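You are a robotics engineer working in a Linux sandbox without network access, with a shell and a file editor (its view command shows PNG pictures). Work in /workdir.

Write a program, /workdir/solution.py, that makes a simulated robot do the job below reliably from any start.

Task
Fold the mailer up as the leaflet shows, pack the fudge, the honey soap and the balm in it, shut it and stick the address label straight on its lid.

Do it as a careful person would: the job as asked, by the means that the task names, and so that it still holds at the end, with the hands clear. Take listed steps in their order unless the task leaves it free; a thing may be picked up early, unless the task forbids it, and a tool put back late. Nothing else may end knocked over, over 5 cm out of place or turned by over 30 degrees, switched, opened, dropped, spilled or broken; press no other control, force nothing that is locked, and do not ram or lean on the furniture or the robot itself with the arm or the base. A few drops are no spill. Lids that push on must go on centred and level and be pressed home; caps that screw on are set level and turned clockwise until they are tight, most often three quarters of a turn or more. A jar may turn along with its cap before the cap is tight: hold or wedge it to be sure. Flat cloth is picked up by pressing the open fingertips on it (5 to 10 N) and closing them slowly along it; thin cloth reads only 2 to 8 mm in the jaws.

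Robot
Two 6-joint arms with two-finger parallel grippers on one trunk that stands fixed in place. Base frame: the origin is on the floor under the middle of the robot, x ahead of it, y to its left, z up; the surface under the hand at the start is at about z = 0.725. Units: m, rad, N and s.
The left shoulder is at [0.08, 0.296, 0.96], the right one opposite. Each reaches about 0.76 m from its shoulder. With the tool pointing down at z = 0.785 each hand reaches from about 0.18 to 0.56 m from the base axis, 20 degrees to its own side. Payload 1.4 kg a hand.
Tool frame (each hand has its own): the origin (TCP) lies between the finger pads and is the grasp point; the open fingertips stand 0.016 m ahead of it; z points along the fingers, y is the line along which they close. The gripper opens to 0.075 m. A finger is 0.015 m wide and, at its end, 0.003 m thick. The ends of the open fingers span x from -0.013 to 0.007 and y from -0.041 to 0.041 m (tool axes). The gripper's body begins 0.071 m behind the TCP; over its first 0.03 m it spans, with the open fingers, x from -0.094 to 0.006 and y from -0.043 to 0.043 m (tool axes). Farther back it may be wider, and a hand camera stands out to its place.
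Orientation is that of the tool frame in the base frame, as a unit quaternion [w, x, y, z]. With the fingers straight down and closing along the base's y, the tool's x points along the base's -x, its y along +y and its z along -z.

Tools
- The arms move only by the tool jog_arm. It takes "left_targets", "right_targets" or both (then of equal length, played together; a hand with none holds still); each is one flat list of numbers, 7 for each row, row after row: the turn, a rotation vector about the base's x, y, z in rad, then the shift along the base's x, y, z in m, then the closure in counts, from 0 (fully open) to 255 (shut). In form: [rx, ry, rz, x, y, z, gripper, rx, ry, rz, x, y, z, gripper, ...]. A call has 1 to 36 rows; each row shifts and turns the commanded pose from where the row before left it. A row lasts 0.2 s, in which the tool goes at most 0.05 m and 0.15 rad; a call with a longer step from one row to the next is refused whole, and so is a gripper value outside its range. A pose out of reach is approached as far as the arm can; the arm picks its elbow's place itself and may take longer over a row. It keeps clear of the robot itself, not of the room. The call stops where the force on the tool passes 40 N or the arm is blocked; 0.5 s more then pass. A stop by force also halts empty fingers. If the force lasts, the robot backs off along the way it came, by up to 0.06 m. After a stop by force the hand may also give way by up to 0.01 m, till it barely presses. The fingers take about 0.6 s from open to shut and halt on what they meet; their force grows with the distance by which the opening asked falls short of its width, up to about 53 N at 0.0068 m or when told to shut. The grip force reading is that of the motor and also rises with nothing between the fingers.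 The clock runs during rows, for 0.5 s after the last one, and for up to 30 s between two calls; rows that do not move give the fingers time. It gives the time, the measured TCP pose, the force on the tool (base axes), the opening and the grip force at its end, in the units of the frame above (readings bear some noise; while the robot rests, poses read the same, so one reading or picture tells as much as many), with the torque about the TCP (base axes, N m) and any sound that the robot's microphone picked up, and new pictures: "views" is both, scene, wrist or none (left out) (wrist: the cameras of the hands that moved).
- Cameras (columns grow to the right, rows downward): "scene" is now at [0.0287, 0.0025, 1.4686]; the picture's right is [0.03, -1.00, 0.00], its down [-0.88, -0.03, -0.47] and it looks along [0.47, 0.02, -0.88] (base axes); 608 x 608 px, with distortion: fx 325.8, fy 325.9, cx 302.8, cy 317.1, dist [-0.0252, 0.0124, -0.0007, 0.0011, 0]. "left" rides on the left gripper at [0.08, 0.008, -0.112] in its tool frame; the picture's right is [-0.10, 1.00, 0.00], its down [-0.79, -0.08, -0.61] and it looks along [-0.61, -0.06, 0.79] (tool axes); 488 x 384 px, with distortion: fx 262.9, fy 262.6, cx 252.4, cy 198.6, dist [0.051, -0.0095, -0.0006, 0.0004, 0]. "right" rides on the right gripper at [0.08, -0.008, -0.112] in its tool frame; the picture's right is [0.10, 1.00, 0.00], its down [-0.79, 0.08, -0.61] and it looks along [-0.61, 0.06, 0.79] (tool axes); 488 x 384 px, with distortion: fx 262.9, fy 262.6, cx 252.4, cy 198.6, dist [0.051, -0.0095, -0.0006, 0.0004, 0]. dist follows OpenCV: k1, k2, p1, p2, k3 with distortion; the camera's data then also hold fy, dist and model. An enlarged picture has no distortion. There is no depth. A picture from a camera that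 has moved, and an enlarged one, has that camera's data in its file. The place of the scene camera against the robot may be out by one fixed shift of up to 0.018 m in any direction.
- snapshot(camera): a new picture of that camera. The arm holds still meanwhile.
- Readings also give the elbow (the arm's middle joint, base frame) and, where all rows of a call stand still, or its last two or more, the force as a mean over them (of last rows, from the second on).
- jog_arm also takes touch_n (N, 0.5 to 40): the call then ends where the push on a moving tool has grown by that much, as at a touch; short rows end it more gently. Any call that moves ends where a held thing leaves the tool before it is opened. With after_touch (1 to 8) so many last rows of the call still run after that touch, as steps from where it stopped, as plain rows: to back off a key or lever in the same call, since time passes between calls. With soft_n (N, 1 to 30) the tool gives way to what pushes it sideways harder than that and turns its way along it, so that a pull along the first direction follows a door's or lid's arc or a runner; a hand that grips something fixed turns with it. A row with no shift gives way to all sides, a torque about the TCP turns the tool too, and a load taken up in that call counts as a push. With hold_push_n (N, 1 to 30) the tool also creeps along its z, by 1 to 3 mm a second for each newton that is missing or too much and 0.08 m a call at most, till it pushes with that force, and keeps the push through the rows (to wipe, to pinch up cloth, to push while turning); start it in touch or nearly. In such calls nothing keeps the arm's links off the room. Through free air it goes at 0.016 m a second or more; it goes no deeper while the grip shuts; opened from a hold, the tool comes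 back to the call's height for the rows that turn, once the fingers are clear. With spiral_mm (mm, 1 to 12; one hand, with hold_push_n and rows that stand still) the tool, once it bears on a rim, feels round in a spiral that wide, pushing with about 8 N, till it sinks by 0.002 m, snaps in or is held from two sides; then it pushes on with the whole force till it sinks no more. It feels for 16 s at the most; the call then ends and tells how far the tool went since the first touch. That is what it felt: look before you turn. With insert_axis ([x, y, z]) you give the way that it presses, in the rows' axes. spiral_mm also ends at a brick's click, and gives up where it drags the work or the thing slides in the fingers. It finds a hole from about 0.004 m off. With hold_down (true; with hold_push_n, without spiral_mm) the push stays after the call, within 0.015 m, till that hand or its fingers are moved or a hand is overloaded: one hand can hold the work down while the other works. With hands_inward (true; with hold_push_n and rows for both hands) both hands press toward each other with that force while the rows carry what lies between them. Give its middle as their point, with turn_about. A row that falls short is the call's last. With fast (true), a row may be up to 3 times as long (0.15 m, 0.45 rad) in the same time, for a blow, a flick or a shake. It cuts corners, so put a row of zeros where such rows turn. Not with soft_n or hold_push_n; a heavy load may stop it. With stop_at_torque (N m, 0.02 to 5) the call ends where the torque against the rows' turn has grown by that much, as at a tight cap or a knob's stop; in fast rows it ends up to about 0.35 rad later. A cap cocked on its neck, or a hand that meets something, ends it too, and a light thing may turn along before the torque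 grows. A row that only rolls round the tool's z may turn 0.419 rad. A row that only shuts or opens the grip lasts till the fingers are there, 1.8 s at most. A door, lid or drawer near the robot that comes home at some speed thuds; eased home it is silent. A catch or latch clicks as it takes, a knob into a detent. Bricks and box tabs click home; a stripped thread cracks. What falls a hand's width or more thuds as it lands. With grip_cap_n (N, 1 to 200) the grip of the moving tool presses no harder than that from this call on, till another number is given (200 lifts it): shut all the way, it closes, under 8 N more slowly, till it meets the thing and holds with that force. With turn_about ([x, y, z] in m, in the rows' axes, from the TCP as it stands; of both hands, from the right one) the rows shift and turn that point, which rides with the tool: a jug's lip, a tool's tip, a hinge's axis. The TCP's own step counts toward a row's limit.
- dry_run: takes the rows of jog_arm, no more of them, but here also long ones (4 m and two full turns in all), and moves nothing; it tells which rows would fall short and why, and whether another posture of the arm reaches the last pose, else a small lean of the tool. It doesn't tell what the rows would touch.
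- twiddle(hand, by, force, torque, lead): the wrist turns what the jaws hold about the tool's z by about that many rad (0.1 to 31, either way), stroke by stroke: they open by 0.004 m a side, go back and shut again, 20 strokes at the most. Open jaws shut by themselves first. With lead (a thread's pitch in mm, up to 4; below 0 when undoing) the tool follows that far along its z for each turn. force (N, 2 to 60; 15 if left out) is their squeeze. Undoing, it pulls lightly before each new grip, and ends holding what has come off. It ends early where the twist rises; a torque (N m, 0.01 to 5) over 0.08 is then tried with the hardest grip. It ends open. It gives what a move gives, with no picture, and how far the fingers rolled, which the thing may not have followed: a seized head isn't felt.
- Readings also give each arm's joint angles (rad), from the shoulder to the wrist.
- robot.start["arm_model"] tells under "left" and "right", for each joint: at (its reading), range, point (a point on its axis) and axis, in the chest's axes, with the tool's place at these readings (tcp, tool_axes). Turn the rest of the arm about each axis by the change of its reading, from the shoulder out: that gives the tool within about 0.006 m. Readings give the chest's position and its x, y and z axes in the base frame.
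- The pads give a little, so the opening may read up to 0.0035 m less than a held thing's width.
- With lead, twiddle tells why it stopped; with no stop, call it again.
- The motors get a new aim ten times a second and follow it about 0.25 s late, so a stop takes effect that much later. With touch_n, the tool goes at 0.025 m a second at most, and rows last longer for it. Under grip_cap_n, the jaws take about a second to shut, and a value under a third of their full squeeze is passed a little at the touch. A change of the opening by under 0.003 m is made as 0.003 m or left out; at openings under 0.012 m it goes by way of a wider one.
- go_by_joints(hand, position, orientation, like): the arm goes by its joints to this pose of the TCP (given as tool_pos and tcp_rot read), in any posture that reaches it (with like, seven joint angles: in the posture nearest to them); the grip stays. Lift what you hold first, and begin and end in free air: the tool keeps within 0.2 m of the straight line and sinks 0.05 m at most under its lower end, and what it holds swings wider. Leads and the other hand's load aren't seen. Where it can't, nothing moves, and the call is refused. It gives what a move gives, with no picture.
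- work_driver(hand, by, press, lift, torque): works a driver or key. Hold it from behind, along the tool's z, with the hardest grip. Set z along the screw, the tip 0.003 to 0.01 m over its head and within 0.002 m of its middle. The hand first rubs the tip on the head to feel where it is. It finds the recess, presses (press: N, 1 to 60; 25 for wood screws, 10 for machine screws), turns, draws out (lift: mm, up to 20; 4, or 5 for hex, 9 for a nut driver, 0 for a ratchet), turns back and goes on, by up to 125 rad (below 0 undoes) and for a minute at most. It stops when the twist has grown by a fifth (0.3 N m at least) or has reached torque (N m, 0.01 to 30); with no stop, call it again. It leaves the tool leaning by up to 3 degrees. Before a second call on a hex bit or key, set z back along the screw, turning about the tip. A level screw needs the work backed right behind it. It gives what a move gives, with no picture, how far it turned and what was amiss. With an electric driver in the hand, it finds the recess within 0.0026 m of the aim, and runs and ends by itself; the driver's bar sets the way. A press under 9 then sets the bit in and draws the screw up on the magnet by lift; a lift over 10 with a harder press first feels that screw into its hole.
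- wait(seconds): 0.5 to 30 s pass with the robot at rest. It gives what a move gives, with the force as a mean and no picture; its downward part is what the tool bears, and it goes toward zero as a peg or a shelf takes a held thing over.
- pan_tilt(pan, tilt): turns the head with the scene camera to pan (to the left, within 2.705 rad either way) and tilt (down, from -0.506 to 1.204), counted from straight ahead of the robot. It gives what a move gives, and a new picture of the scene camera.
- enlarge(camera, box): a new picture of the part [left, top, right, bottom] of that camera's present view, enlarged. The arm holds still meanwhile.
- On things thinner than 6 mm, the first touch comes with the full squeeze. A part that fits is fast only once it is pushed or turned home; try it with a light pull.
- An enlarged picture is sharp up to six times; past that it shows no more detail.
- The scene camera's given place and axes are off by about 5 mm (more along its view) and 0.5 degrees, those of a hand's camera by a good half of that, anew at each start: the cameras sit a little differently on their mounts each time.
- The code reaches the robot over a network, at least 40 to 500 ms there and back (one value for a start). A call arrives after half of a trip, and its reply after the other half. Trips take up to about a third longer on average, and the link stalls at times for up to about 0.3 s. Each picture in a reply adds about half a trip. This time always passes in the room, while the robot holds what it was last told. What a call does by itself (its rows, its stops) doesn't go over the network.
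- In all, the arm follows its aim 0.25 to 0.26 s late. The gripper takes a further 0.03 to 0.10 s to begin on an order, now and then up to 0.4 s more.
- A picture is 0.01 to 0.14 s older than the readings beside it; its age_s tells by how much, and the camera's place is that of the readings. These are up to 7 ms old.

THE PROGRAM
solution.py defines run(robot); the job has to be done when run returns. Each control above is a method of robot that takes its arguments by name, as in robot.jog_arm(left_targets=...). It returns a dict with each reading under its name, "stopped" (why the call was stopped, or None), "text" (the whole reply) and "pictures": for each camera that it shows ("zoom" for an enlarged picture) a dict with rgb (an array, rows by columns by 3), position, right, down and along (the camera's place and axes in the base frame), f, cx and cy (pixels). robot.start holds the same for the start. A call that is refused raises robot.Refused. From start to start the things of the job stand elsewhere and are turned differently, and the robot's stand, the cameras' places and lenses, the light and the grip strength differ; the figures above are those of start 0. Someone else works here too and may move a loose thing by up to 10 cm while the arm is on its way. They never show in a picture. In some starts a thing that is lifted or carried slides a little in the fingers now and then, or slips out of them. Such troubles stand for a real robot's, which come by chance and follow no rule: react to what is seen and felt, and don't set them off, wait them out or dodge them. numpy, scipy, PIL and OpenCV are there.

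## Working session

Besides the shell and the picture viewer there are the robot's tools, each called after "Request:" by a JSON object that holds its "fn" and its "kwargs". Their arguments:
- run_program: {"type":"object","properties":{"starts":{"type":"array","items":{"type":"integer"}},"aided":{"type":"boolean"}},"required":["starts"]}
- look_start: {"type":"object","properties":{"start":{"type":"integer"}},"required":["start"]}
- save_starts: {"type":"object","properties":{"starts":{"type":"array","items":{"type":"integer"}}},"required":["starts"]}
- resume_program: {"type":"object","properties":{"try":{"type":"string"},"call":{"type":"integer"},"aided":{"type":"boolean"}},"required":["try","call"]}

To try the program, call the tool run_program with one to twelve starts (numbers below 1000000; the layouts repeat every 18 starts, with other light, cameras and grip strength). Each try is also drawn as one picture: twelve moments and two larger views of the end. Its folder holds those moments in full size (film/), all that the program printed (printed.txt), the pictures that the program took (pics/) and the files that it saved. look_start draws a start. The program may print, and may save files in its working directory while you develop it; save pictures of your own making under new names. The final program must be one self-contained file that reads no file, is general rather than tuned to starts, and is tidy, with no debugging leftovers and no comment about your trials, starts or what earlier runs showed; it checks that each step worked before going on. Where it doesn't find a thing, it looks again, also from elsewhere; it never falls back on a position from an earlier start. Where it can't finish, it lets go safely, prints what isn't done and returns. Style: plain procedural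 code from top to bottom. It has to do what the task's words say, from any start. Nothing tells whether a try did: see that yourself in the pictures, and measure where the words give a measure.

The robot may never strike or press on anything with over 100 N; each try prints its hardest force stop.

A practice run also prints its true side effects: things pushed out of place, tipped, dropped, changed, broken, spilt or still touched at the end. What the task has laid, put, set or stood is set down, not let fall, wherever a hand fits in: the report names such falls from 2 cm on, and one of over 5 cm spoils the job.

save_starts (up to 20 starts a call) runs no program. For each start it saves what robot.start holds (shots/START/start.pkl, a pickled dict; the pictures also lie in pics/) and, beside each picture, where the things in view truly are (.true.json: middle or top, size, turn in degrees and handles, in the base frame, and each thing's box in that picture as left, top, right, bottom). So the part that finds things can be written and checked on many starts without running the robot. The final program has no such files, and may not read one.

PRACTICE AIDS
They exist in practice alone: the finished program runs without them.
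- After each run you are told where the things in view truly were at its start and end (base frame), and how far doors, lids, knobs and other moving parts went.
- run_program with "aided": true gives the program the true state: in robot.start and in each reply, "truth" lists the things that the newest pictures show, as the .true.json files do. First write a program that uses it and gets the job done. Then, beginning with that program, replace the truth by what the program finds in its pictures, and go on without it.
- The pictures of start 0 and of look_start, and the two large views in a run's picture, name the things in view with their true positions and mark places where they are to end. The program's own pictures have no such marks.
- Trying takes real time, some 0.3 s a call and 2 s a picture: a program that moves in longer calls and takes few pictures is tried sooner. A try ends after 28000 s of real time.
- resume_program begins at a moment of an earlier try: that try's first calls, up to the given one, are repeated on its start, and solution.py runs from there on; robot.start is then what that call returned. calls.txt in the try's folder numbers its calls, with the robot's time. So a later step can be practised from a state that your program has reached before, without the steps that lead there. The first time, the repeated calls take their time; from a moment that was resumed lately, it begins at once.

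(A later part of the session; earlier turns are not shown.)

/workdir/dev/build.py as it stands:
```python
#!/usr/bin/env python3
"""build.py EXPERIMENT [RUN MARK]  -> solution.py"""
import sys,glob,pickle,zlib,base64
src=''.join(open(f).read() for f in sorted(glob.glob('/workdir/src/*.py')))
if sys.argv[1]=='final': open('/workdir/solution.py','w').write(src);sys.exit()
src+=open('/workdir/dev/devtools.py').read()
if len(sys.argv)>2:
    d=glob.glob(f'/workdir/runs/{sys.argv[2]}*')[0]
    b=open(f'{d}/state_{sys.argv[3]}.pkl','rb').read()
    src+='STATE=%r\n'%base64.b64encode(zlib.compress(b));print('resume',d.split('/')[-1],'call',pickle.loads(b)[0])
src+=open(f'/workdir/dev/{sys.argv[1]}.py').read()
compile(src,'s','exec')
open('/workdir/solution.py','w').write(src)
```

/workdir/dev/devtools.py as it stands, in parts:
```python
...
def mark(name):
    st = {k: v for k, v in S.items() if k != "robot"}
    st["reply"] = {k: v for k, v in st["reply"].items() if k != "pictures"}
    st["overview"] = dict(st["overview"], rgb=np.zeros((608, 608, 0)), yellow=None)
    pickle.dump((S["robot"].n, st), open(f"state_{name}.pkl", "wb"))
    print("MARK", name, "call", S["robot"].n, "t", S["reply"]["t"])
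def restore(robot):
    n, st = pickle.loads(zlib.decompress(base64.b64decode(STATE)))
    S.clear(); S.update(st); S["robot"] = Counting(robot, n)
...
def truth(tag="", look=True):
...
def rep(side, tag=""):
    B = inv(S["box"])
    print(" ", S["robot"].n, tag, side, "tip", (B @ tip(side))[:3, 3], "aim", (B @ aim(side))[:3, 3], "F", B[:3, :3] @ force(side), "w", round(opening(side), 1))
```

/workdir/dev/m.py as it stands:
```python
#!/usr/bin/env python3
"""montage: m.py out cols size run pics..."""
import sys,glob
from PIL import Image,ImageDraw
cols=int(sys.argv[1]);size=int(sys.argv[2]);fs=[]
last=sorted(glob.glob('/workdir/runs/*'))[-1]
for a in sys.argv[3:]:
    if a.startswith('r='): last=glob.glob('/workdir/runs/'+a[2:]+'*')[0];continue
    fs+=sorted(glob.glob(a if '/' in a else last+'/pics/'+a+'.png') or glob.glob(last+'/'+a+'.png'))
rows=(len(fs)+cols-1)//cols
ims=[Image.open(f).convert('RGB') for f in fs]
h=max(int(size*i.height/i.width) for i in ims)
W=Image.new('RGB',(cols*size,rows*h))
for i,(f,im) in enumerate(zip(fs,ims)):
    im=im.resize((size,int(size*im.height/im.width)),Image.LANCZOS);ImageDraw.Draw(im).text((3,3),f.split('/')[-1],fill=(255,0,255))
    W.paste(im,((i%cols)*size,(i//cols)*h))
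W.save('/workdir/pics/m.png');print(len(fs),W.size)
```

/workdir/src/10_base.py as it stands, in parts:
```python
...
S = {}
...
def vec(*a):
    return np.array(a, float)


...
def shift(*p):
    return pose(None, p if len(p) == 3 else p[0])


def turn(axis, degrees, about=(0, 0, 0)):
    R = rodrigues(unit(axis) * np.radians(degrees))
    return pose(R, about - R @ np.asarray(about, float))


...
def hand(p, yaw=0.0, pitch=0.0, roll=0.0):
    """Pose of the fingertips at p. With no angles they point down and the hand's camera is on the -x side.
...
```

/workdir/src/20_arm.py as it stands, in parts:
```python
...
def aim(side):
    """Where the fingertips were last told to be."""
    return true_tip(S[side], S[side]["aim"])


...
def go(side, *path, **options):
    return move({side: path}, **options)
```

View /workdir/pics/m.png

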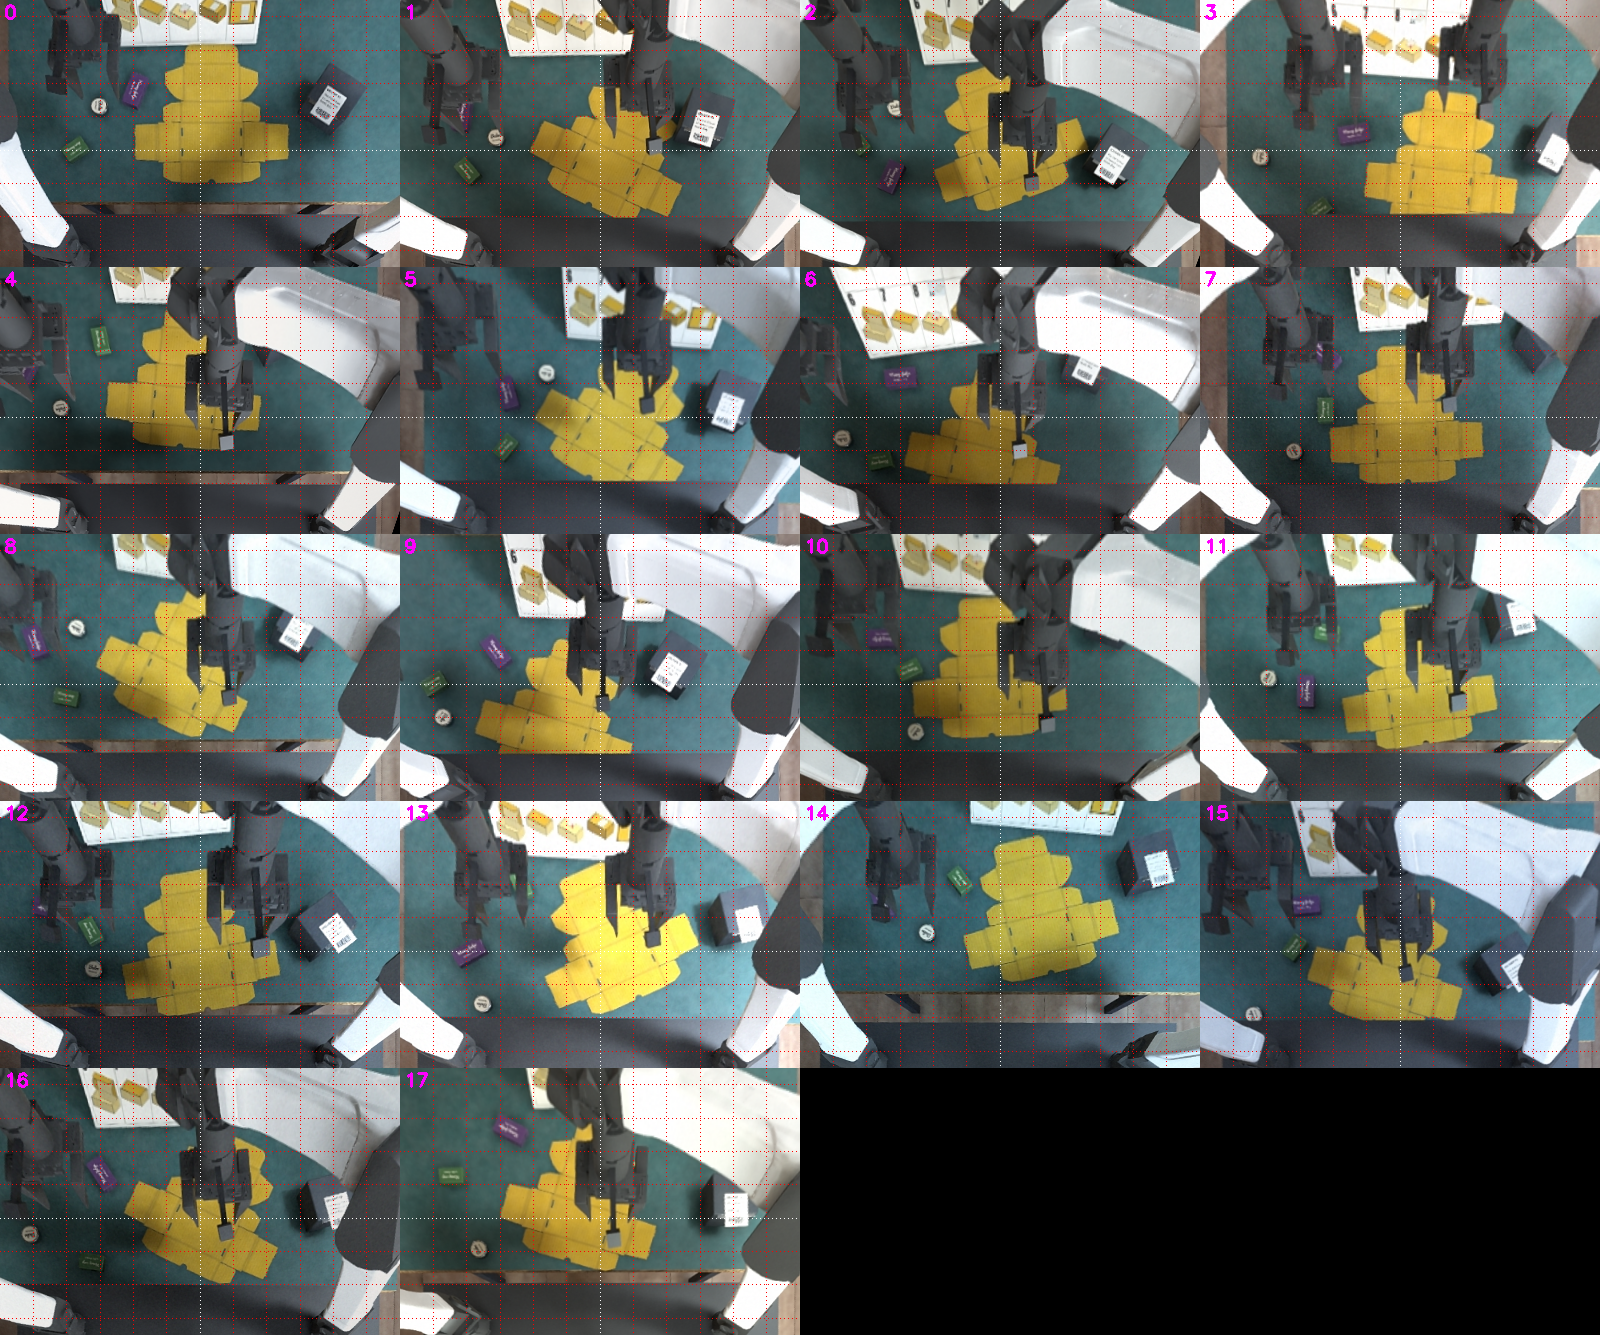

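```bash
cd /workdir
cat > dev/x2.py <<'EOF'
def run(robot):
    restore(robot)
    B = S["box"] = S["box"] @ shift(-1, -2, 0)
    s = "right"; w = 30.; R = -35
    def P(u, z, v=-45):
        return B @ hand((u, v, z), 90, 0, R) @ shift(0, -w / 2, 0)
    def at(th):
        t = np.radians(th); e = vec(-np.cos(t), np.sin(t)); n = vec(-np.sin(t), -np.cos(t))
        d = vec(np.sin(np.radians(-R)), -np.cos(np.radians(R)))
        p = vec(-56.5, 1.5) + 1.5 * n + (62 * e + 15 * d if th < 90 + R else 47 * e)
        return P(p[0], max(p[1], 5))
    go(s, shift(0, 0, 40) @ aim(s), (P(-135, 60), w), P(-130, 6), speed=120, grip_cap_n=200)
    H = lambda z: B @ hand((0, 55, z), -45)
    go("left", H(120), H(10), speed=200); go("left", H(-6), speed=40, settle=1); rep("left")
    truth("start")
    last = 14
    for th, hold in ((45, 0), (45, 0), (45, 20), (70, 0), (95, 0), (95, 0), (95, 20), (120, 0), (135, 0)):
        go(s, *[at(a) for a in np.arange(last, th + 1, 5)], at(th), speed=60, settle=1); rep(s); truth(f"held {th}")
        if hold: S["reply"] = S["robot"].wait(seconds=hold); rep(s); truth("waited")
        last = max(10, th - 55)
        go(s, *[at(a) for a in np.arange(th, last - 1, -5)], speed=60, settle=1); truth("   free")
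    S["robot"].wait(seconds=30); truth("later")
    mark("front")
EOF
python3 dev/build.py x2 013 lifted
```

```text
resume 013_start0 call 46
```

Request:
{"fn": "resume_program", "kwargs": {"try": "013_start0", "call": 46, "aided": true}}

```text
start 0: the program ran to its end; ended at 243 s after 46 calls; force stops 0; side effects: gift is still touched; gift front is still touched; picture: runs/016_start0/film.png
truly, at the start (base frame, m): mailer middle [0.406, -0.031, 0.726], turned -90.0 degrees; fudge middle [0.55, 0.192, 0.734], turned 158.0 degrees; mailer inside top [0.41, -0.031, 0.728], turned -90.0 degrees; honey soap middle [0.38, 0.367, 0.734], turned -55.0 degrees; balm middle [0.502, 0.295, 0.734], turned 175.0 degrees; address label middle [0.464, -0.336, 0.8], turned -123.0 degrees; mailer left inner wall middle [0.405, 0.164, 0.726], turned to 0.0 degrees (shut 90.0, open 0.0); mailer left wall top middle [0.405, 0.129, 0.726], turned to 0.0 degrees (shut 90.0, open 0.0); mailer left outer wall middle [0.406, 0.094, 0.726], turned to -0.0 degrees (shut 90.0, open 0.0); label feeder middle [0.498, -0.358, 0.762], turned -123.0 degrees; mailer left front ear middle [0.319, 0.084, 0.726], turned to -0.0 degrees (shut 90.0, open 0.0); mailer left back ear middle [0.492, 0.085, 0.726], turned to 0.0 degrees (shut 90.0, open 0.0); mailer left lid wing middle [0.58, 0.075, 0.726], turned to 0.0 degrees (shut 90.0, open 0.0); mailer front wall middle [0.318, -0.031, 0.726], turned to 0.0 degrees (shut 90.0, open 0.0); mailer right inner wall middle [0.406, -0.225, 0.726], turned to 0.0 degrees (shut 90.0, open 0.0); mailer back wall middle [0.494, -0.03, 0.726], turned to -0.0 degrees (shut 90.0, open 0.0)
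truly, at the end (base frame, m): mailer middle [0.409, -0.033, 0.726], turned -88.0 degrees; fudge middle [0.55, 0.192, 0.734], turned 158.0 degrees; honey soap middle [0.38, 0.367, 0.734], turned -55.0 degrees; balm middle [0.502, 0.295, 0.734], turned 175.0 degrees; mailer front wall middle [0.342, -0.036, 0.756], turned to 71.3 degrees (shut 90.0, open 0.0); mailer left outer wall middle [0.404, 0.092, 0.727], turned to 0.0 degrees (shut 90.0, open 0.0); mailer right front ear middle [0.347, -0.151, 0.755], turned to 0.0 degrees (shut 90.0, open 0.0); mailer left front ear middle [0.338, 0.079, 0.755], turned to 0.0 degrees (shut 90.0, open 0.0); mailer back wall middle [0.497, -0.03, 0.726], turned to 0.0 degrees (shut 90.0, open 0.0); mailer left wall top middle [0.403, 0.126, 0.727], turned to -0.0 degrees (shut 90.0, open 0.0); mailer left back ear middle [0.491, 0.085, 0.727], turned to 0.0 degrees (shut 90.0, open 0.0); mailer right outer wall middle [0.413, -0.158, 0.727], turned to 0.1 degrees (shut 90.0, open 0.0); mailer left inner wall middle [0.401, 0.161, 0.727], turned to -0.0 degrees (shut 90.0, open 0.0); mailer left lid wing middle [0.579, 0.078, 0.727], turned to 0.0 degrees (shut 90.0, open 0.0); mailer right back ear middle [0.499, -0.145, 0.727], turned to 0.0 degrees (shut 90.0, open 0.0); mailer lid middle [0.583, -0.027, 0.727], turned to -0.0 degrees (shut 90.0, open 0.0)
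truly, parts that move: mailer left inner wall turns from 90 (shut) to 0 (open) degrees: 0 at the start, 0 to 0 on the way, -0 at the end; mailer left wall top turns from 90 (shut) to 0 (open) degrees: 0 at the start, 0 to 0 on the way, -0 at the end; mailer left outer wall turns from 90 (shut) to 0 (open) degrees: -0 at the start, -0 to 0.1 on the way, 0 at the end; mailer left front ear turns from 90 (shut) to 0 (open) degrees: -0 at the start, -0 to -0 on the way, 0 at the end; mailer left back ear turns from 90 (shut) to 0 (open) degrees: 0 at the start, 0 to 0 on the way, 0 at the end; mailer left lid wing turns from 90 (shut) to 0 (open) degrees: 0 at the start, 0 to 0 on the way, 0 at the end; mailer front wall turns from 90 (shut) to 0 (open) degrees: 0 at the start, 0 to 123.2 on the way, 71.3 at the end; mailer right inner wall turns from 90 (shut) to 0 (open) degrees: 0 at the start, 0 to 0 on the way, -0 at the end
  49  left tip [-1.7 54.5  2.3] aim [-0. 55. -6.] F [-2.4  2.  13.9] w 0.0
T 50 start box[406, -33, 726],-89,0 F=14
  51  right tip [-87.8 -45.6  34. ] aim [-80.5 -45.   40.6] F [-1.9 -1.1 -4. ] w 30.2
T 52 held 45 box[406, -33, 726],-89,0 F=34
T 54    free box[406, -33, 726],-89,0 F=16
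  55  right tip [-86.6 -45.3  34.5] aim [-80.5 -45.   40.6] F [-3.1  0.  -4.8] w 30.2
T 56 held 45 box[406, -33, 726],-89,0 F=34
T 58    free box[406, -33, 726],-89,0 F=16
  59  right tip [-86.7 -45.5  35.1] aim [-80.5 -45.   40.6] F [-2.4  1.2 -5.4] w 30.2
T 60 held 45 box[406, -33, 726],-89,0 F=34
  61  right tip [-86.6 -46.   35.6] aim [-80.5 -45.   40.6] F [-1.4  0.1 -4.5] w 30.2
T 62 waited box[406, -33, 726],-89,0 F=35
T 64    free box[406, -33, 726],-89,0 F=18
  65  right tip [-73.5 -47.   44.7] aim [-61.7 -45.   53.8] F [-5.  -0.4 -3.1] w 30.4
T 66 held 70 box[408, -33, 726],-88,0 F=49
T 68    free box[408, -33, 726],-88,0 F=23
  69  right tip [-54.  -46.4  50.3] aim [-41.6 -45.   57.1] F [-7.1 -1.6  1.5] w 30.4
T 70 held 95 box[408, -33, 726],-88,0 F=69
T 72    free box[408, -33, 726],-88,0 F=37
  73  right tip [-50.3 -46.9  51.8] aim [-41.6 -45.   57.1] F [-6.2 -2.5  1.8] w 30.2
T 74 held 95 box[408, -33, 726],-88,0 F=74
T 76    free box[408, -33, 726],-88,0 F=38
  77  right tip [-49.7 -47.2  52.3] aim [-41.6 -45.   57.1] F [-5.6 -1.3  2.7] w 30.2
T 78 held 95 box[408, -33, 726],-88,0 F=76
  79  right tip [-49.4 -46.8  52.1] aim [-41.6 -45.   57.1] F [-5.3 -0.6  2.1] w 30.2
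T 80 waited box[409, -33, 726],-88,0 F=76
T 82    free box[409, -33, 726],-88,0 F=43
  83  right tip [-28.7 -46.9  48.5] aim [-22.  -45.   51.6] F [-4.6 -1.2  3.4] w 30.2
T 84 held 120 box[409, -33, 726],-88,0 F=104
T 86    free box[409, -33, 726],-88,0 F=57
  87  right tip [-17.4 -47.9  43.1] aim [-12.  -45.   44.4] F [-5.2 -1.6  3.5] w 30.0
T 88 held 135 box[409, -33, 726],-88,0 F=123
T 90    free box[409, -33, 726],-88,0 F=71
T 92 later box[409, -33, 726],-88,0 F=71
MARK front call 92 t 212.1
```

```bash
cd /workdir && cat > dev/x2.py <<'EOF'
def run(robot):
    restore(robot)
    B = S["box"] = S["box"] @ shift(3, 0, 0) @ turn(Z, 1.5)
    s = "right"
    def at(th, R=-35, r=47, off=4):
        t = np.radians(th); e = vec(-np.cos(t), np.sin(t)); n = vec(-np.sin(t), -np.cos(t))
        p = vec(-56.5, 1.5) + off * n + r * e
        return B @ hand((p[0], -45, p[1]), 90, 0, R)
    go(s, (at(35), 0.), speed=60, settle=1); truth("free")
    H = lambda z, u=45: B @ hand((u, 60, z), -45)
    go("left", H(30, 0), H(30), speed=100); go("left", H(-8), speed=40, settle=1); rep("left")
    def fold(th, hold=0):
        go(s, *[at(a) for a in np.arange(45, th + 1, 10)], at(th), speed=80, settle=1); rep(s); truth(f"held {th}")
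        if hold:
            for _ in range(int(np.ceil(hold / 30))): S["reply"] = S["robot"].wait(seconds=min(30, hold))
            rep(s); truth(f"waited {hold}")
        go(s, *[at(a) for a in np.arange(th, 44, -10)], speed=80, settle=1); truth("   free")
    fold(155); fold(155, 10); fold(155, 30); fold(155, 120); fold(180); fold(180, 30)
    S["robot"].wait(seconds=30); S["robot"].wait(seconds=30); truth("later")
    mark("front")
    for th in (65, 40):
        go(s, at(45, -20, 90), at(100, 0, 90), at(140, 0, 90), at(140, 0), speed=100)
        go(s, *[at(a, 0, 47, -4) for a in np.arange(140, th - 1, -10)], speed=80, settle=1); truth(f"back {th}")
        go(s, *[at(a, 0, 47, -4) for a in np.arange(th, 141, 10)], at(140, 0, 90), speed=80, settle=1); truth("   free")
    go(s, at(100, 0, 90), at(20, -35, 90), at(15), at(30), speed=100)
    fold(110); fold(135)
EOF
python3 dev/build.py x2 016 front
```

```text
resume 016_start0 call 92
```

Request:
{"fn": "resume_program", "kwargs": {"try": "016_start0", "call": 92, "aided": true}}

```text
start 0: the program ran to its end; ended at 571 s after 61 calls; force stops 6, the hardest at 61 N; side effects: gift front is still touched; gift lid is still touched; picture: runs/017_start0/film.png
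truly, at the start (base frame, m): mailer middle [0.406, -0.031, 0.726], turned -90.0 degrees; fudge middle [0.55, 0.192, 0.734], turned 158.0 degrees; mailer inside top [0.41, -0.031, 0.728], turned -90.0 degrees; honey soap middle [0.38, 0.367, 0.734], turned -55.0 degrees; balm middle [0.502, 0.295, 0.734], turned 175.0 degrees; address label middle [0.464, -0.336, 0.8], turned -123.0 degrees; mailer left inner wall middle [0.405, 0.164, 0.726], turned to 0.0 degrees (shut 90.0, open 0.0); mailer left wall top middle [0.405, 0.129, 0.726], turned to 0.0 degrees (shut 90.0, open 0.0); mailer left outer wall middle [0.406, 0.094, 0.726], turned to -0.0 degrees (shut 90.0, open 0.0); label feeder middle [0.498, -0.358, 0.762], turned -123.0 degrees; mailer left front ear middle [0.319, 0.084, 0.726], turned to -0.0 degrees (shut 90.0, open 0.0); mailer left back ear middle [0.492, 0.085, 0.726], turned to 0.0 degrees (shut 90.0, open 0.0); mailer left lid wing middle [0.58, 0.075, 0.726], turned to 0.0 degrees (shut 90.0, open 0.0); mailer front wall middle [0.318, -0.031, 0.726], turned to 0.0 degrees (shut 90.0, open 0.0); mailer right inner wall middle [0.406, -0.225, 0.726], turned to 0.0 degrees (shut 90.0, open 0.0); mailer back wall middle [0.494, -0.03, 0.726], turned to -0.0 degrees (shut 90.0, open 0.0)
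truly, at the end (base frame, m): mailer middle [0.286, -0.043, 0.792], turned -90.0 degrees; fudge middle [0.584, 0.197, 0.734], turned 154.0 degrees; mailer inside top [0.29, -0.043, 0.792], turned -90.0 degrees; honey soap middle [0.38, 0.367, 0.734], turned -55.0 degrees; balm middle [0.502, 0.295, 0.734], turned 175.0 degrees; address label middle [0.464, -0.336, 0.8], turned -123.0 degrees; mailer left lid wing middle [0.449, 0.06, 0.732], turned to 1.1 degrees (shut 90.0, open 0.0); mailer front wall middle [0.214, -0.042, 0.841], turned to 18.5 degrees (shut 90.0, open 0.0); mailer lid middle [0.449, -0.045, 0.735], turned to 17.3 degrees (shut 90.0, open 0.0); mailer right front ear middle [0.215, -0.157, 0.843], turned to -0.0 degrees (shut 90.0, open 0.0); mailer left back ear middle [0.364, 0.071, 0.751], turned to 1.0 degrees (shut 90.0, open 0.0); mailer tuck flap middle [0.531, -0.045, 0.729], turned to 5.6 degrees (shut 90.0, open 0.0); mailer back wall middle [0.365, -0.044, 0.754], turned to 3.7 degrees (shut 90.0, open 0.0); mailer right outer wall middle [0.286, -0.168, 0.796], turned to -0.2 degrees (shut 90.0, open 0.0); mailer left front ear middle [0.215, 0.073, 0.836], turned to -0.1 degrees (shut 90.0, open 0.0); mailer right wall top middle [0.286, -0.203, 0.797], turned to -0.1 degrees (shut 90.0, open 0.0)
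truly, parts that move: mailer left inner wall turns from 90 (shut) to 0 (open) degrees: 0 at the start, 0 to 0.2 on the way, 0.1 at the end; mailer left wall top turns from 90 (shut) to 0 (open) degrees: 0 at the start, 0 to 0.3 on the way, 0.2 at the end; mailer left outer wall turns from 90 (shut) to 0 (open) degrees: -0 at the start, -0.4 to 1 on the way, -0.4 at the end; mailer left front ear turns from 90 (shut) to 0 (open) degrees: -0 at the start, -0.1 to -0 on the way, -0.1 at the end; mailer left back ear turns from 90 (shut) to 0 (open) degrees: 0 at the start, 0 to 1.4 on the way, 1 at the end; mailer left lid wing turns from 90 (shut) to 0 (open) degrees: 0 at the start, 0 to 1.3 on the way, 1.1 at the end; mailer front wall turns from 90 (shut) to 0 (open) degrees: 0 at the start, 0 to 123.2 on the way, 18.5 at the end; mailer right inner wall turns from 90 (shut) to 0 (open) degrees: 0 at the start, -0.1 to 0 on the way, -0.1 at the end
.1  33.3] aim [-15.6 -45.   25. ] F [-7.  -0.3 12.8] w 2.7
T 110 waited 30 box[484, -28, 727],-90,0 F=51 Lbe=1
T 112    free box[409, -38, 727],-93,0 F=53 Lbe=1 Lw=1 Lo=1
  113  right tip [-10.1 -40.1  33.7] aim [-15.6 -45.   25. ] F [-12.2  -2.4  18.3] w 2.7
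T 114 held 155 box[483, -30, 727],-92,0 F=52 Lbe=1 Lo=1
  118  right tip [ -8.  -41.1  34.1] aim [-15.6 -45.   25. ] F [-8.3  0.8 13. ] w 2.7
T 119 waited 120 box[484, -29, 727],-90,0 F=51 Lbe=1 Lo=1
T 121    free box[408, -39, 727],-93,1 F=53 Lbe=1 Lw=1 Lo=1
   [stop] 122 stopped in row 15 (right hand): the force on the tool passed its limit at 53 N (the readings are from after the stop); the commanded pose is now the m
  122  right tip [ -9.7 -41.1  35. ] aim [ -9.7 -41.1  35. ] F [-4.5  1.8  5.4] w 2.7
T 123 held 180 box[483, -31, 727],-91,0 F=52 Lbe=1 Lo=1
   [stop] 124 stopped in row 3 (right hand): the force on the tool passed its limit at 61 N (the readings are from after the stop); the commanded pose is now the me
T 125    free box[483, -33, 727],-91,0 F=52 Lbe=1 Lo=1
   [stop] 126 stopped in row 20 (right hand): the force on the tool passed its limit at 51 N (the readings are from after the stop); the commanded pose is now the m
  126  right tip [ -7.7 -45.6  34.8] aim [ -7.7 -45.6  34.8] F [-6.2 -1.2  5.2] w 2.7
T 127 held 180 box[483, -30, 727],-89,0 F=52 Lbe=1
  128  right tip [ -7.2 -45.   35.1] aim [ -7.7 -45.6  34.8] F [-5.4 -0.3  6.5] w 2.7
T 129 waited 30 box[483, -30, 727],-89,0 F=52 Lbe=1
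   [stop] 130 stopped in row 3 (right hand): the force on the tool passed its limit at 45 N (the readings are from after the stop); the commanded pose is now the me
T 131    free box[483, -30, 727],-89,0 F=51 Lbe=1
T 134 later box[483, -31, 727],-88,0 F=51 Lbe=1
MARK front call 134 t 481.9
T 137 back 65 box[382, -37, 745],-87,14 B=10 F=72 Lbe=1 Lw=1 L=4
T 139    free box[382, -38, 744],-87,13 B=9 F=72 Lbe=1 Lw=1 L=5
T 142 back 40 box[287, -39, 763],-88,16 B=4 F=47 Lbe=1 Lw=1 L=9 T=4
T 144    free box[355, -40, 772],-86,25 B=9 F=45 Lbe=1 Lw=1 L=15 T=1
  146  right tip [-163.1  -49.3  136.1] aim [-44.2 -45.   47. ] F [-2.9 -1.1  0.3] w 2.7
T 147 held 110 box[319, -43, 796],-88,33 B=6 F=16 Lbe=1 Lw=1 L=23 T=3
T 149    free box[287, -42, 794],-90,28 B=4 F=18 Lbe=1 Lw=1 L=18 T=6
  150  right tip [-144.5  -49.1  127.6] aim [-26.1 -45.   37.6] F [-2.7 -1.1  0.8] w 2.7
T 151 held 135 box[339, -42, 790],-88,30 B=6 F=18 Lbe=1 Lw=1 L=22 T=2
T 153    free box[286, -43, 792],-90,27 B=4 F=18 Lbe=1 Lw=1 L=17 T=6
```

```bash
cd /workdir && head -22 runs/017_start0/printed.txt; python3 dev/m.py 3 450 094_zoom 098_zoom 100_zoom 101_zoom 099_zoom 102_zoom; ls runs/017_start0/pics | grep png | head -8
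```

```text
T 94 free box[408, -33, 726],-88,0 F=51
  96  left tip [44.1 57.9  2.2] aim [45. 60. -8.] F [-4.   1.8 13.6] w 0.0
   [stop] 97 stopped in row 10 (right hand): the force on the tool passed its limit at 40 N (the readings are from after the stop); the commanded pose is now the m
  97  right tip [-56.6 -51.5  40. ] aim [-56.6 -51.5  40. ] F [-2.   1.   3.8] w 2.7
T 98 held 155 box[424, -32, 726],-83,0 F=61
   [stop] 99 stopped in row 3 (right hand): the force on the tool passed its limit at 40 N (the readings are from after the stop); the commanded pose is now the me
T 100    free box[435, -31, 726],-82,0 F=59
  101  right tip [-11.1 -46.7  34.8] aim [-15.6 -45.   25. ] F [-9.1 -0.3 13.5] w 2.7
T 102 held 155 box[476, -27, 727],-84,0 F=52
  103  right tip [-10.9 -47.7  34.1] aim [-15.6 -45.   25. ] F [-8.1  0.6 14.6] w 2.7
T 104 waited 10 box[477, -27, 727],-85,0 F=52
T 106    free box[405, -36, 727],-91,0 F=53
  107  right tip [ -9.  -41.5  33.2] aim [-15.6 -45.   25. ] F [-8.5 -1.7 16.4] w 2.7
T 108 held 155 box[483, -28, 727],-90,0 F=52 Lbe=1
  109  right tip [ -8.9 -41.1  33.3] aim [-15.6 -45.   25. ] F [-7.  -0.3 12.8] w 2.7
T 110 waited 30 box[484, -28, 727],-90,0 F=51 Lbe=1
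T 112    free box[409, -38, 727],-93,0 F=53 Lbe=1 Lw=1 Lo=1
  113  right tip [-10.1 -40.1  33.7] aim [-15.6 -45.   25. ] F [-12.2  -2.4  18.3] w 2.7
T 114 held 155 box[483, -30, 727],-92,0 F=52 Lbe=1 Lo=1
  118  right tip [ -8.  -41.1  34.1] aim [-15.6 -45.   25. ] F [-8.3  0.8 13. ] w 2.7
T 119 waited 120 box[484, -29, 727],-90,0 F=51 Lbe=1 Lo=1
T 121    free box[408, -39, 727],-93,1 F=53 Lbe=1 Lw=1 Lo=1
122_zoom.png
124_zoom.png
128_zoom.png
130_zoom.png
133_zoom.png
135_zoom.png
138_zoom.png
140_zoom.pngTraceback (most recent call last):
  File "/workdir/dev/m.py", line 12, in <module>
    h=max(int(size*i.height/i.width) for i in ims)
ValueError: max() iterable argument is empty
```

```bash
cd /workdir && python3 - <<'EOF'
s=open('dev/x2.py').read()
s=s.replace('''go(s, (at(35), 0.), speed=60, settle=1); truth("free")''','''go(s, shift(-40, 0, 40) @ aim(s), speed=60, settle=1); truth("free"); go(s, 0., shift(-20, 0, -30) @ aim(s), at(35), speed=80)''')
open('dev/x2.py','w').write(s)
EOF
python3 dev/build.py x2 016 front
```

```text
resume 016_start0 call 92
```

Request:
{"fn": "resume_program", "kwargs": {"try": "016_start0", "call": 92, "aided": true}}

```text
start 0: the program ran to its end; ended at 579 s after 62 calls; force stops 0; side effects: gift is still touched; picture: runs/018_start0/film.png
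truly, at the start (base frame, m): mailer middle [0.406, -0.031, 0.726], turned -90.0 degrees; fudge middle [0.55, 0.192, 0.734], turned 158.0 degrees; mailer inside top [0.41, -0.031, 0.728], turned -90.0 degrees; honey soap middle [0.38, 0.367, 0.734], turned -55.0 degrees; balm middle [0.502, 0.295, 0.734], turned 175.0 degrees; address label middle [0.464, -0.336, 0.8], turned -123.0 degrees; mailer left inner wall middle [0.405, 0.164, 0.726], turned to 0.0 degrees (shut 90.0, open 0.0); mailer left wall top middle [0.405, 0.129, 0.726], turned to 0.0 degrees (shut 90.0, open 0.0); mailer left outer wall middle [0.406, 0.094, 0.726], turned to -0.0 degrees (shut 90.0, open 0.0); label feeder middle [0.498, -0.358, 0.762], turned -123.0 degrees; mailer left front ear middle [0.319, 0.084, 0.726], turned to -0.0 degrees (shut 90.0, open 0.0); mailer left back ear middle [0.492, 0.085, 0.726], turned to 0.0 degrees (shut 90.0, open 0.0); mailer left lid wing middle [0.58, 0.075, 0.726], turned to 0.0 degrees (shut 90.0, open 0.0); mailer front wall middle [0.318, -0.031, 0.726], turned to 0.0 degrees (shut 90.0, open 0.0); mailer right inner wall middle [0.406, -0.225, 0.726], turned to 0.0 degrees (shut 90.0, open 0.0); mailer back wall middle [0.494, -0.03, 0.726], turned to -0.0 degrees (shut 90.0, open 0.0)
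truly, at the end (base frame, m): mailer middle [0.426, -0.034, 0.726], turned -81.0 degrees; fudge middle [0.55, 0.192, 0.734], turned 158.0 degrees; mailer inside top [0.43, -0.034, 0.728], turned -81.0 degrees; honey soap middle [0.38, 0.367, 0.734], turned -55.0 degrees; balm middle [0.502, 0.295, 0.734], turned 175.0 degrees; address label middle [0.464, -0.336, 0.8], turned -123.0 degrees; mailer left back ear middle [0.492, 0.093, 0.727], turned to 0.7 degrees (shut 90.0, open 0.0); mailer back wall middle [0.513, -0.02, 0.727], turned to 0.2 degrees (shut 90.0, open 0.0); mailer left outer wall middle [0.405, 0.089, 0.727], turned to 0.5 degrees (shut 90.0, open 0.0); mailer left wall top middle [0.399, 0.123, 0.727], turned to 0.2 degrees (shut 90.0, open 0.0); mailer front wall middle [0.372, -0.043, 0.758], turned to 94.4 degrees (shut 90.0, open 0.0); mailer left front ear middle [0.339, 0.062, 0.758], turned to -38.4 degrees (shut 90.0, open 0.0); mailer left inner wall middle [0.394, 0.157, 0.728], turned to 0.1 degrees (shut 90.0, open 0.0); mailer left lid wing middle [0.581, 0.098, 0.727], turned to -0.0 degrees (shut 90.0, open 0.0); mailer lid middle [0.598, -0.006, 0.727], turned to -0.2 degrees (shut 90.0, open 0.0); mailer right back ear middle [0.53, -0.134, 0.727], turned to 0.6 degrees (shut 90.0, open 0.0)
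truly, parts that move: mailer left inner wall turns from 90 (shut) to 0 (open) degrees: 0 at the start, 0 to 0.1 on the way, 0.1 at the end; mailer left wall top turns from 90 (shut) to 0 (open) degrees: 0 at the start, 0 to 0.2 on the way, 0.2 at the end; mailer left outer wall turns from 90 (shut) to 0 (open) degrees: -0 at the start, -0 to 0.7 on the way, 0.5 at the end; mailer left front ear turns from 90 (shut) to 0 (open) degrees: -0 at the start, -68 to -0 on the way, -38.4 at the end; mailer left back ear turns from 90 (shut) to 0 (open) degrees: 0 at the start, 0 to 0.8 on the way, 0.7 at the end; mailer left lid wing turns from 90 (shut) to 0 (open) degrees: 0 at the start, 0 to 0 on the way, -0 at the end; mailer front wall turns from 90 (shut) to 0 (open) degrees: 0 at the start, 0 to 157.8 on the way, 94.4 at the end; mailer right inner wall turns from 90 (shut) to 0 (open) degrees: 0 at the start, 0 to 0 on the way, -0 at the end
] F [-8.2 -0.4  8.7] w 0.0
T 103 held 155 box[411, -34, 726],-87,0 F=142 Lfe=-14 Rfe=-14
  104  right tip [-19.  -48.3  27.2] aim [-15.6 -45.   25. ] F [-6.8 -0.   8.9] w 0.0
T 105 waited 10 box[412, -34, 726],-87,0 F=142 Lfe=-16 Rfe=-16
T 107    free box[412, -34, 726],-87,0 F=85 Lfe=-5 Rfe=-5
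  108  right tip [-18.5 -47.6  27.8] aim [-15.6 -45.   25. ] F [-7.2 -0.7  8. ] w 0.0
T 109 held 155 box[412, -34, 726],-87,0 F=142 Lfe=-16 Rfe=-16
  110  right tip [-17.8 -47.4  27.6] aim [-15.6 -45.   25. ] F [-4.7  0.4  7.5] w 0.0
T 111 waited 30 box[412, -34, 726],-87,0 F=142 Lfe=-17 Rfe=-17
T 113    free box[412, -34, 726],-87,0 F=85 Lfe=-6 Rfe=-6
  114  right tip [-17.6 -47.6  27.5] aim [-15.6 -45.   25. ] F [-6.5 -1.7  8.6] w 0.0
T 115 held 155 box[412, -34, 726],-87,0 F=142 Lfe=-16 Rfe=-16
  119  right tip [-16.1 -47.9  27.1] aim [-15.6 -45.   25. ] F [-4.1  0.6  6.7] w 0.0
T 120 waited 120 box[414, -34, 726],-86,0 F=143 Lfe=-18 Rfe=-18
T 122    free box[414, -34, 726],-86,0 F=85 Lfe=-7 Rfe=-7
  123  right tip [ -0.9 -48.8  20.4] aim [ -9.5 -45.    5.5] F [-11.4  -0.7  19.8] w 0.0
T 124 held 180 box[423, -34, 726],-82,0 F=152 Lfe=-44 Lo=1 L=-1 Rbe=1 Rfe=-44 Ro=1
T 126    free box[423, -34, 726],-82,0 F=88 Lfe=-26 Lo=1 L=-1 Rbe=1 Rfe=-26 Ro=1
  127  right tip [ -6.2 -47.9  14.3] aim [ -9.5 -45.    5.5] F [-9.7  0.2 16.4] w 0.0
T 128 held 180 box[426, -35, 726],-81,0 F=155 Lbe=1 Lfe=-56 Lo=1 Rfe=-56 Ro=1
  129  right tip [ -4.6 -46.4  13.8] aim [ -9.5 -45.    5.5] F [-5.8  0.9 11.7] w 0.0
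T 130 waited 30 box[426, -35, 726],-81,0 F=158 Lbe=1 Lfe=-68 Rfe=-68 Ro=1
T 132    free box[426, -35, 726],-81,0 F=94 Lbe=1 Lfe=-38 Rfe=-38 Ro=1
T 135 later box[426, -35, 726],-81,0 F=94 Lbe=1 Lfe=-38 Rfe=-38 Ro=1
MARK front call 135 t 491.6
T 138 back 65 box[426, -35, 726],-81,0 F=94 Lbe=1 Lfe=-38 Rfe=-38 Ro=1
T 140    free box[426, -35, 726],-81,0 F=94 Lbe=1 Lfe=-38 Rfe=-38 Ro=1
T 143 back 40 box[426, -35, 726],-81,0 F=94 Lbe=1 Lfe=-38 Rfe=-38 Ro=1
T 145    free box[426, -34, 726],-81,0 F=94 Lbe=1 Lfe=-38 Rfe=-38 Ro=1
  147  right tip [-141.   -44.3  131.2] aim [-44.2 -45.   47. ] F [-1.3 -0.6 -0.1] w 0.0
T 148 held 110 box[426, -34, 726],-81,0 F=94 Lbe=1 Lfe=-38 Rfe=-38 Ro=1
T 150    free box[426, -34, 726],-81,0 F=94 Lbe=1 Lfe=-38 Rfe=-38 Ro=1
  151  right tip [-123.3  -44.1  121.7] aim [-26.1 -45.   37.6] F [-0.6 -0.5  1.6] w 0.0
T 152 held 135 box[426, -34, 726],-81,0 F=94 Lbe=1 Lfe=-38 Rfe=-38 Ro=1
T 154    free box[426, -34, 726],-81,0 F=94 Lbe=1 Lfe=-38 Rfe=-38 Ro=1
```

```bash
cd /workdir && head -8 runs/018_start0/printed.txt; sed -n 134,140p runs/018_start0/calls.txt | cut -c1-400; python3 dev/m.py 3 500 102_zoom 129_zoom 137_zoom
```

```text
T 94 free box[409, -33, 726],-88,0 F=64
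  97  left tip [44.1 59.2  2.1] aim [45. 60. -8.] F [-2.9  2.7 12.6] w 0.0
  98  right tip [-19.1 -50.2  27.4] aim [-15.6 -45.   25. ] F [-10.   -0.   10.6] w 0.0
T 99 held 155 box[411, -34, 726],-87,0 F=142 Lfe=-15 Rfe=-15
T 101    free box[411, -34, 726],-87,0 F=75 Lfe=-2 Rfe=-2
  102  right tip [-19.8 -49.   27.2] aim [-15.6 -45.   25. ] F [-8.2 -0.4  8.7] w 0.0
T 103 held 155 box[411, -34, 726],-87,0 F=142 Lfe=-14 Rfe=-14
  104  right tip [-19.  -48.3  27.2] aim [-15.6 -45.   25. ] F [-6.8 -0.   8.9] w 0.0
134 553.3 s wait
135 553.5 s enlarge
136 555.6 s jog_arm
137 556.5 s jog_arm
138 556.6 s enlarge
139 557.8 s jog_arm
140 557.9 s enlargeTraceback (most recent call last):
  File "/workdir/dev/m.py", line 12, in <module>
    h=max(int(size*i.height/i.width) for i in ims)
ValueError: max() iterable argument is empty
```

View /workdir/pics/m.png

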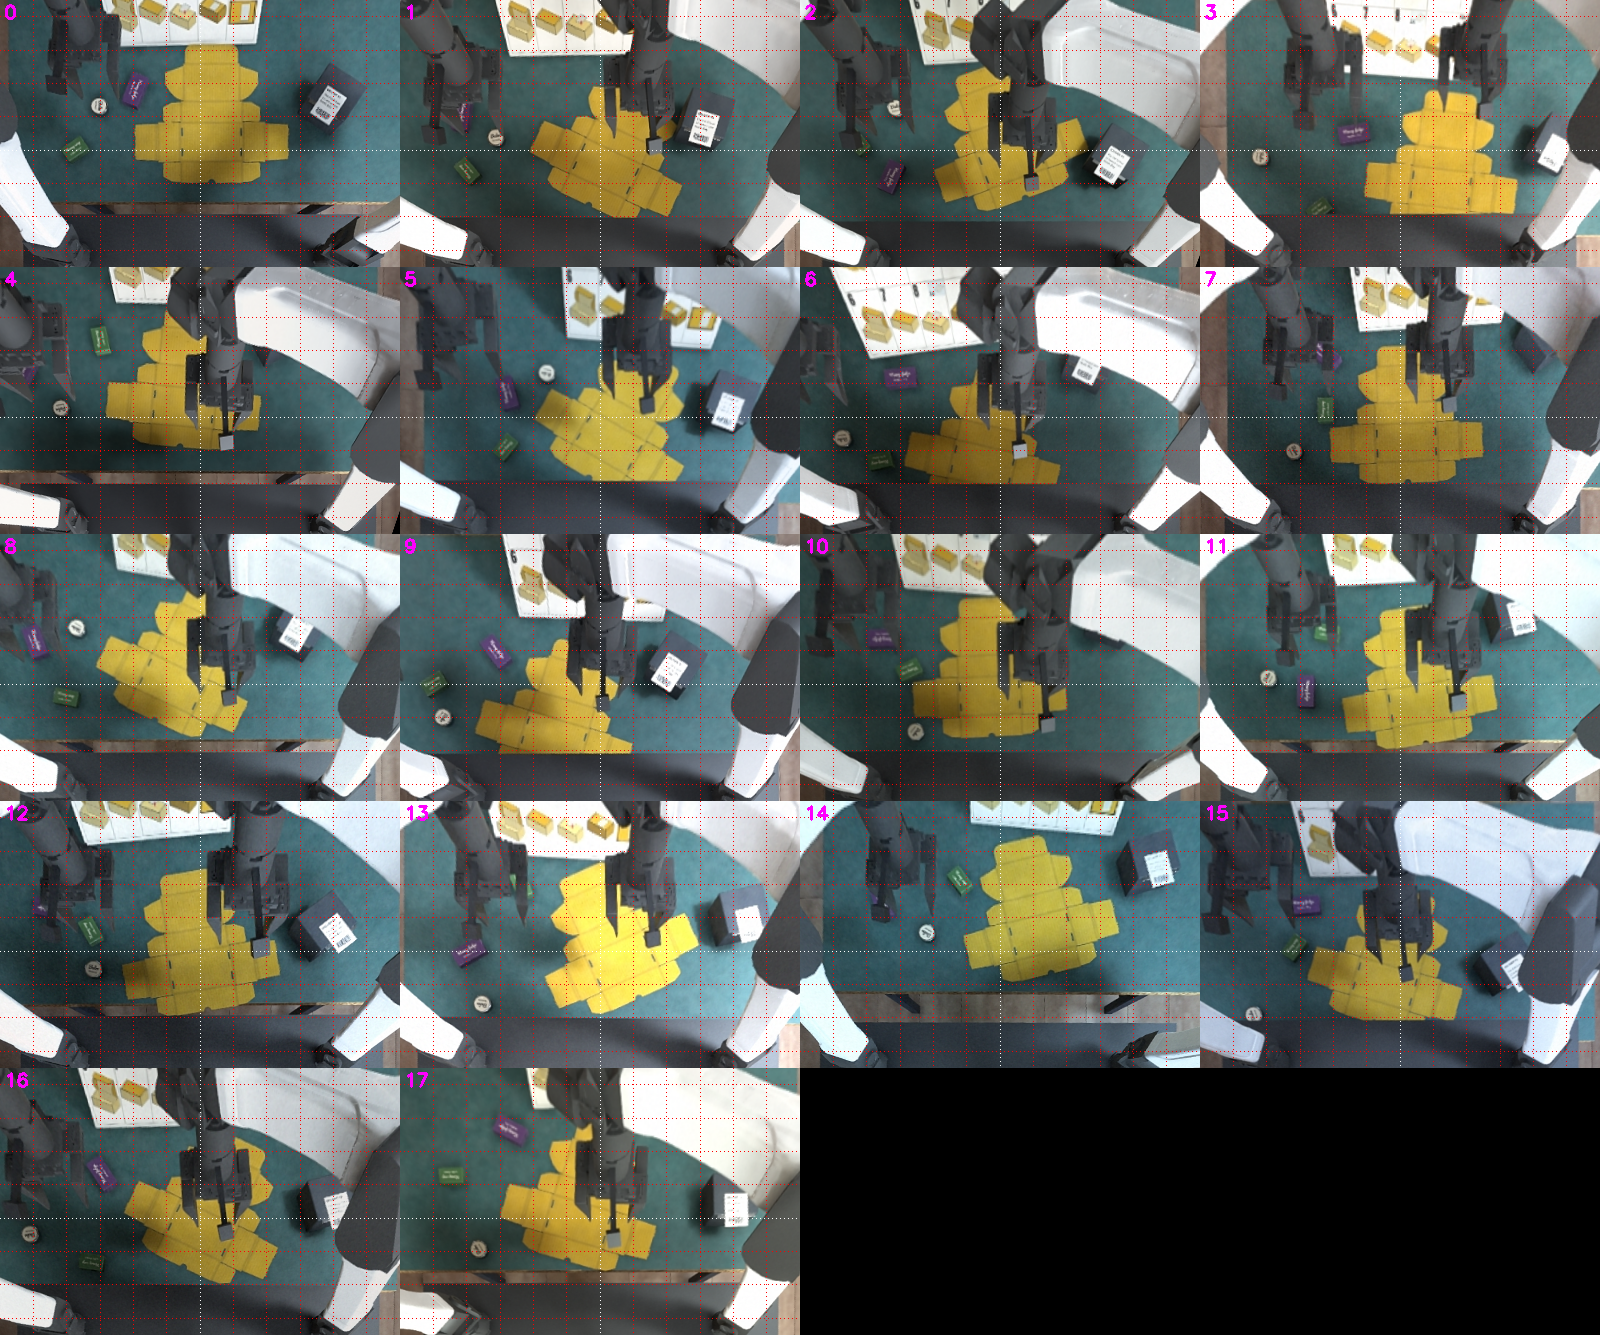

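```bash
cd /workdir
cat > dev/x2.py <<'EOF'
def run(robot):
    restore(robot)
    B = S["box"]
    s = "right"
    def at(th, R=-35, r=47, off=4):
        t = np.radians(th); e = vec(-np.cos(t), np.sin(t)); n = vec(-np.sin(t), -np.cos(t))
        p = vec(-56.5, 1.5) + off * n + r * e
        return B @ hand((p[0], -45, p[1]), 90, 0, R)
    r = go(s, at(45, -20, 90), at(100, 0, 90), at(140, 0, 90), at(140, 0), speed=100); rep(s)
    print(r["text"]); print([k for k in r])
    rep("left")
EOF
python3 dev/build.py x2 018 front; ls runs/018_start0/pics | grep png | head -30 | tr '\n' ' '
```

```text
resume 018_start0 call 135
123_zoom.png 125_zoom.png 130_zoom.png 133_zoom.png 135_zoom.png 138_zoom.png 140_zoom.png 142_zoom.png 145_zoom.png 147_zoom.png 149_zoom.png 158_zoom.png 160_zoom.png 162_zoom.png 164_zoom.png 166_zoom.png 169_zoom.png 171_zoom.png 176_zoom.png 179_zoom.png 181_zoom.png 184_zoom.png 186_zoom.png 189_zoom.png 191_zoom.png 193_zoom.png 195_zoom.png 
```

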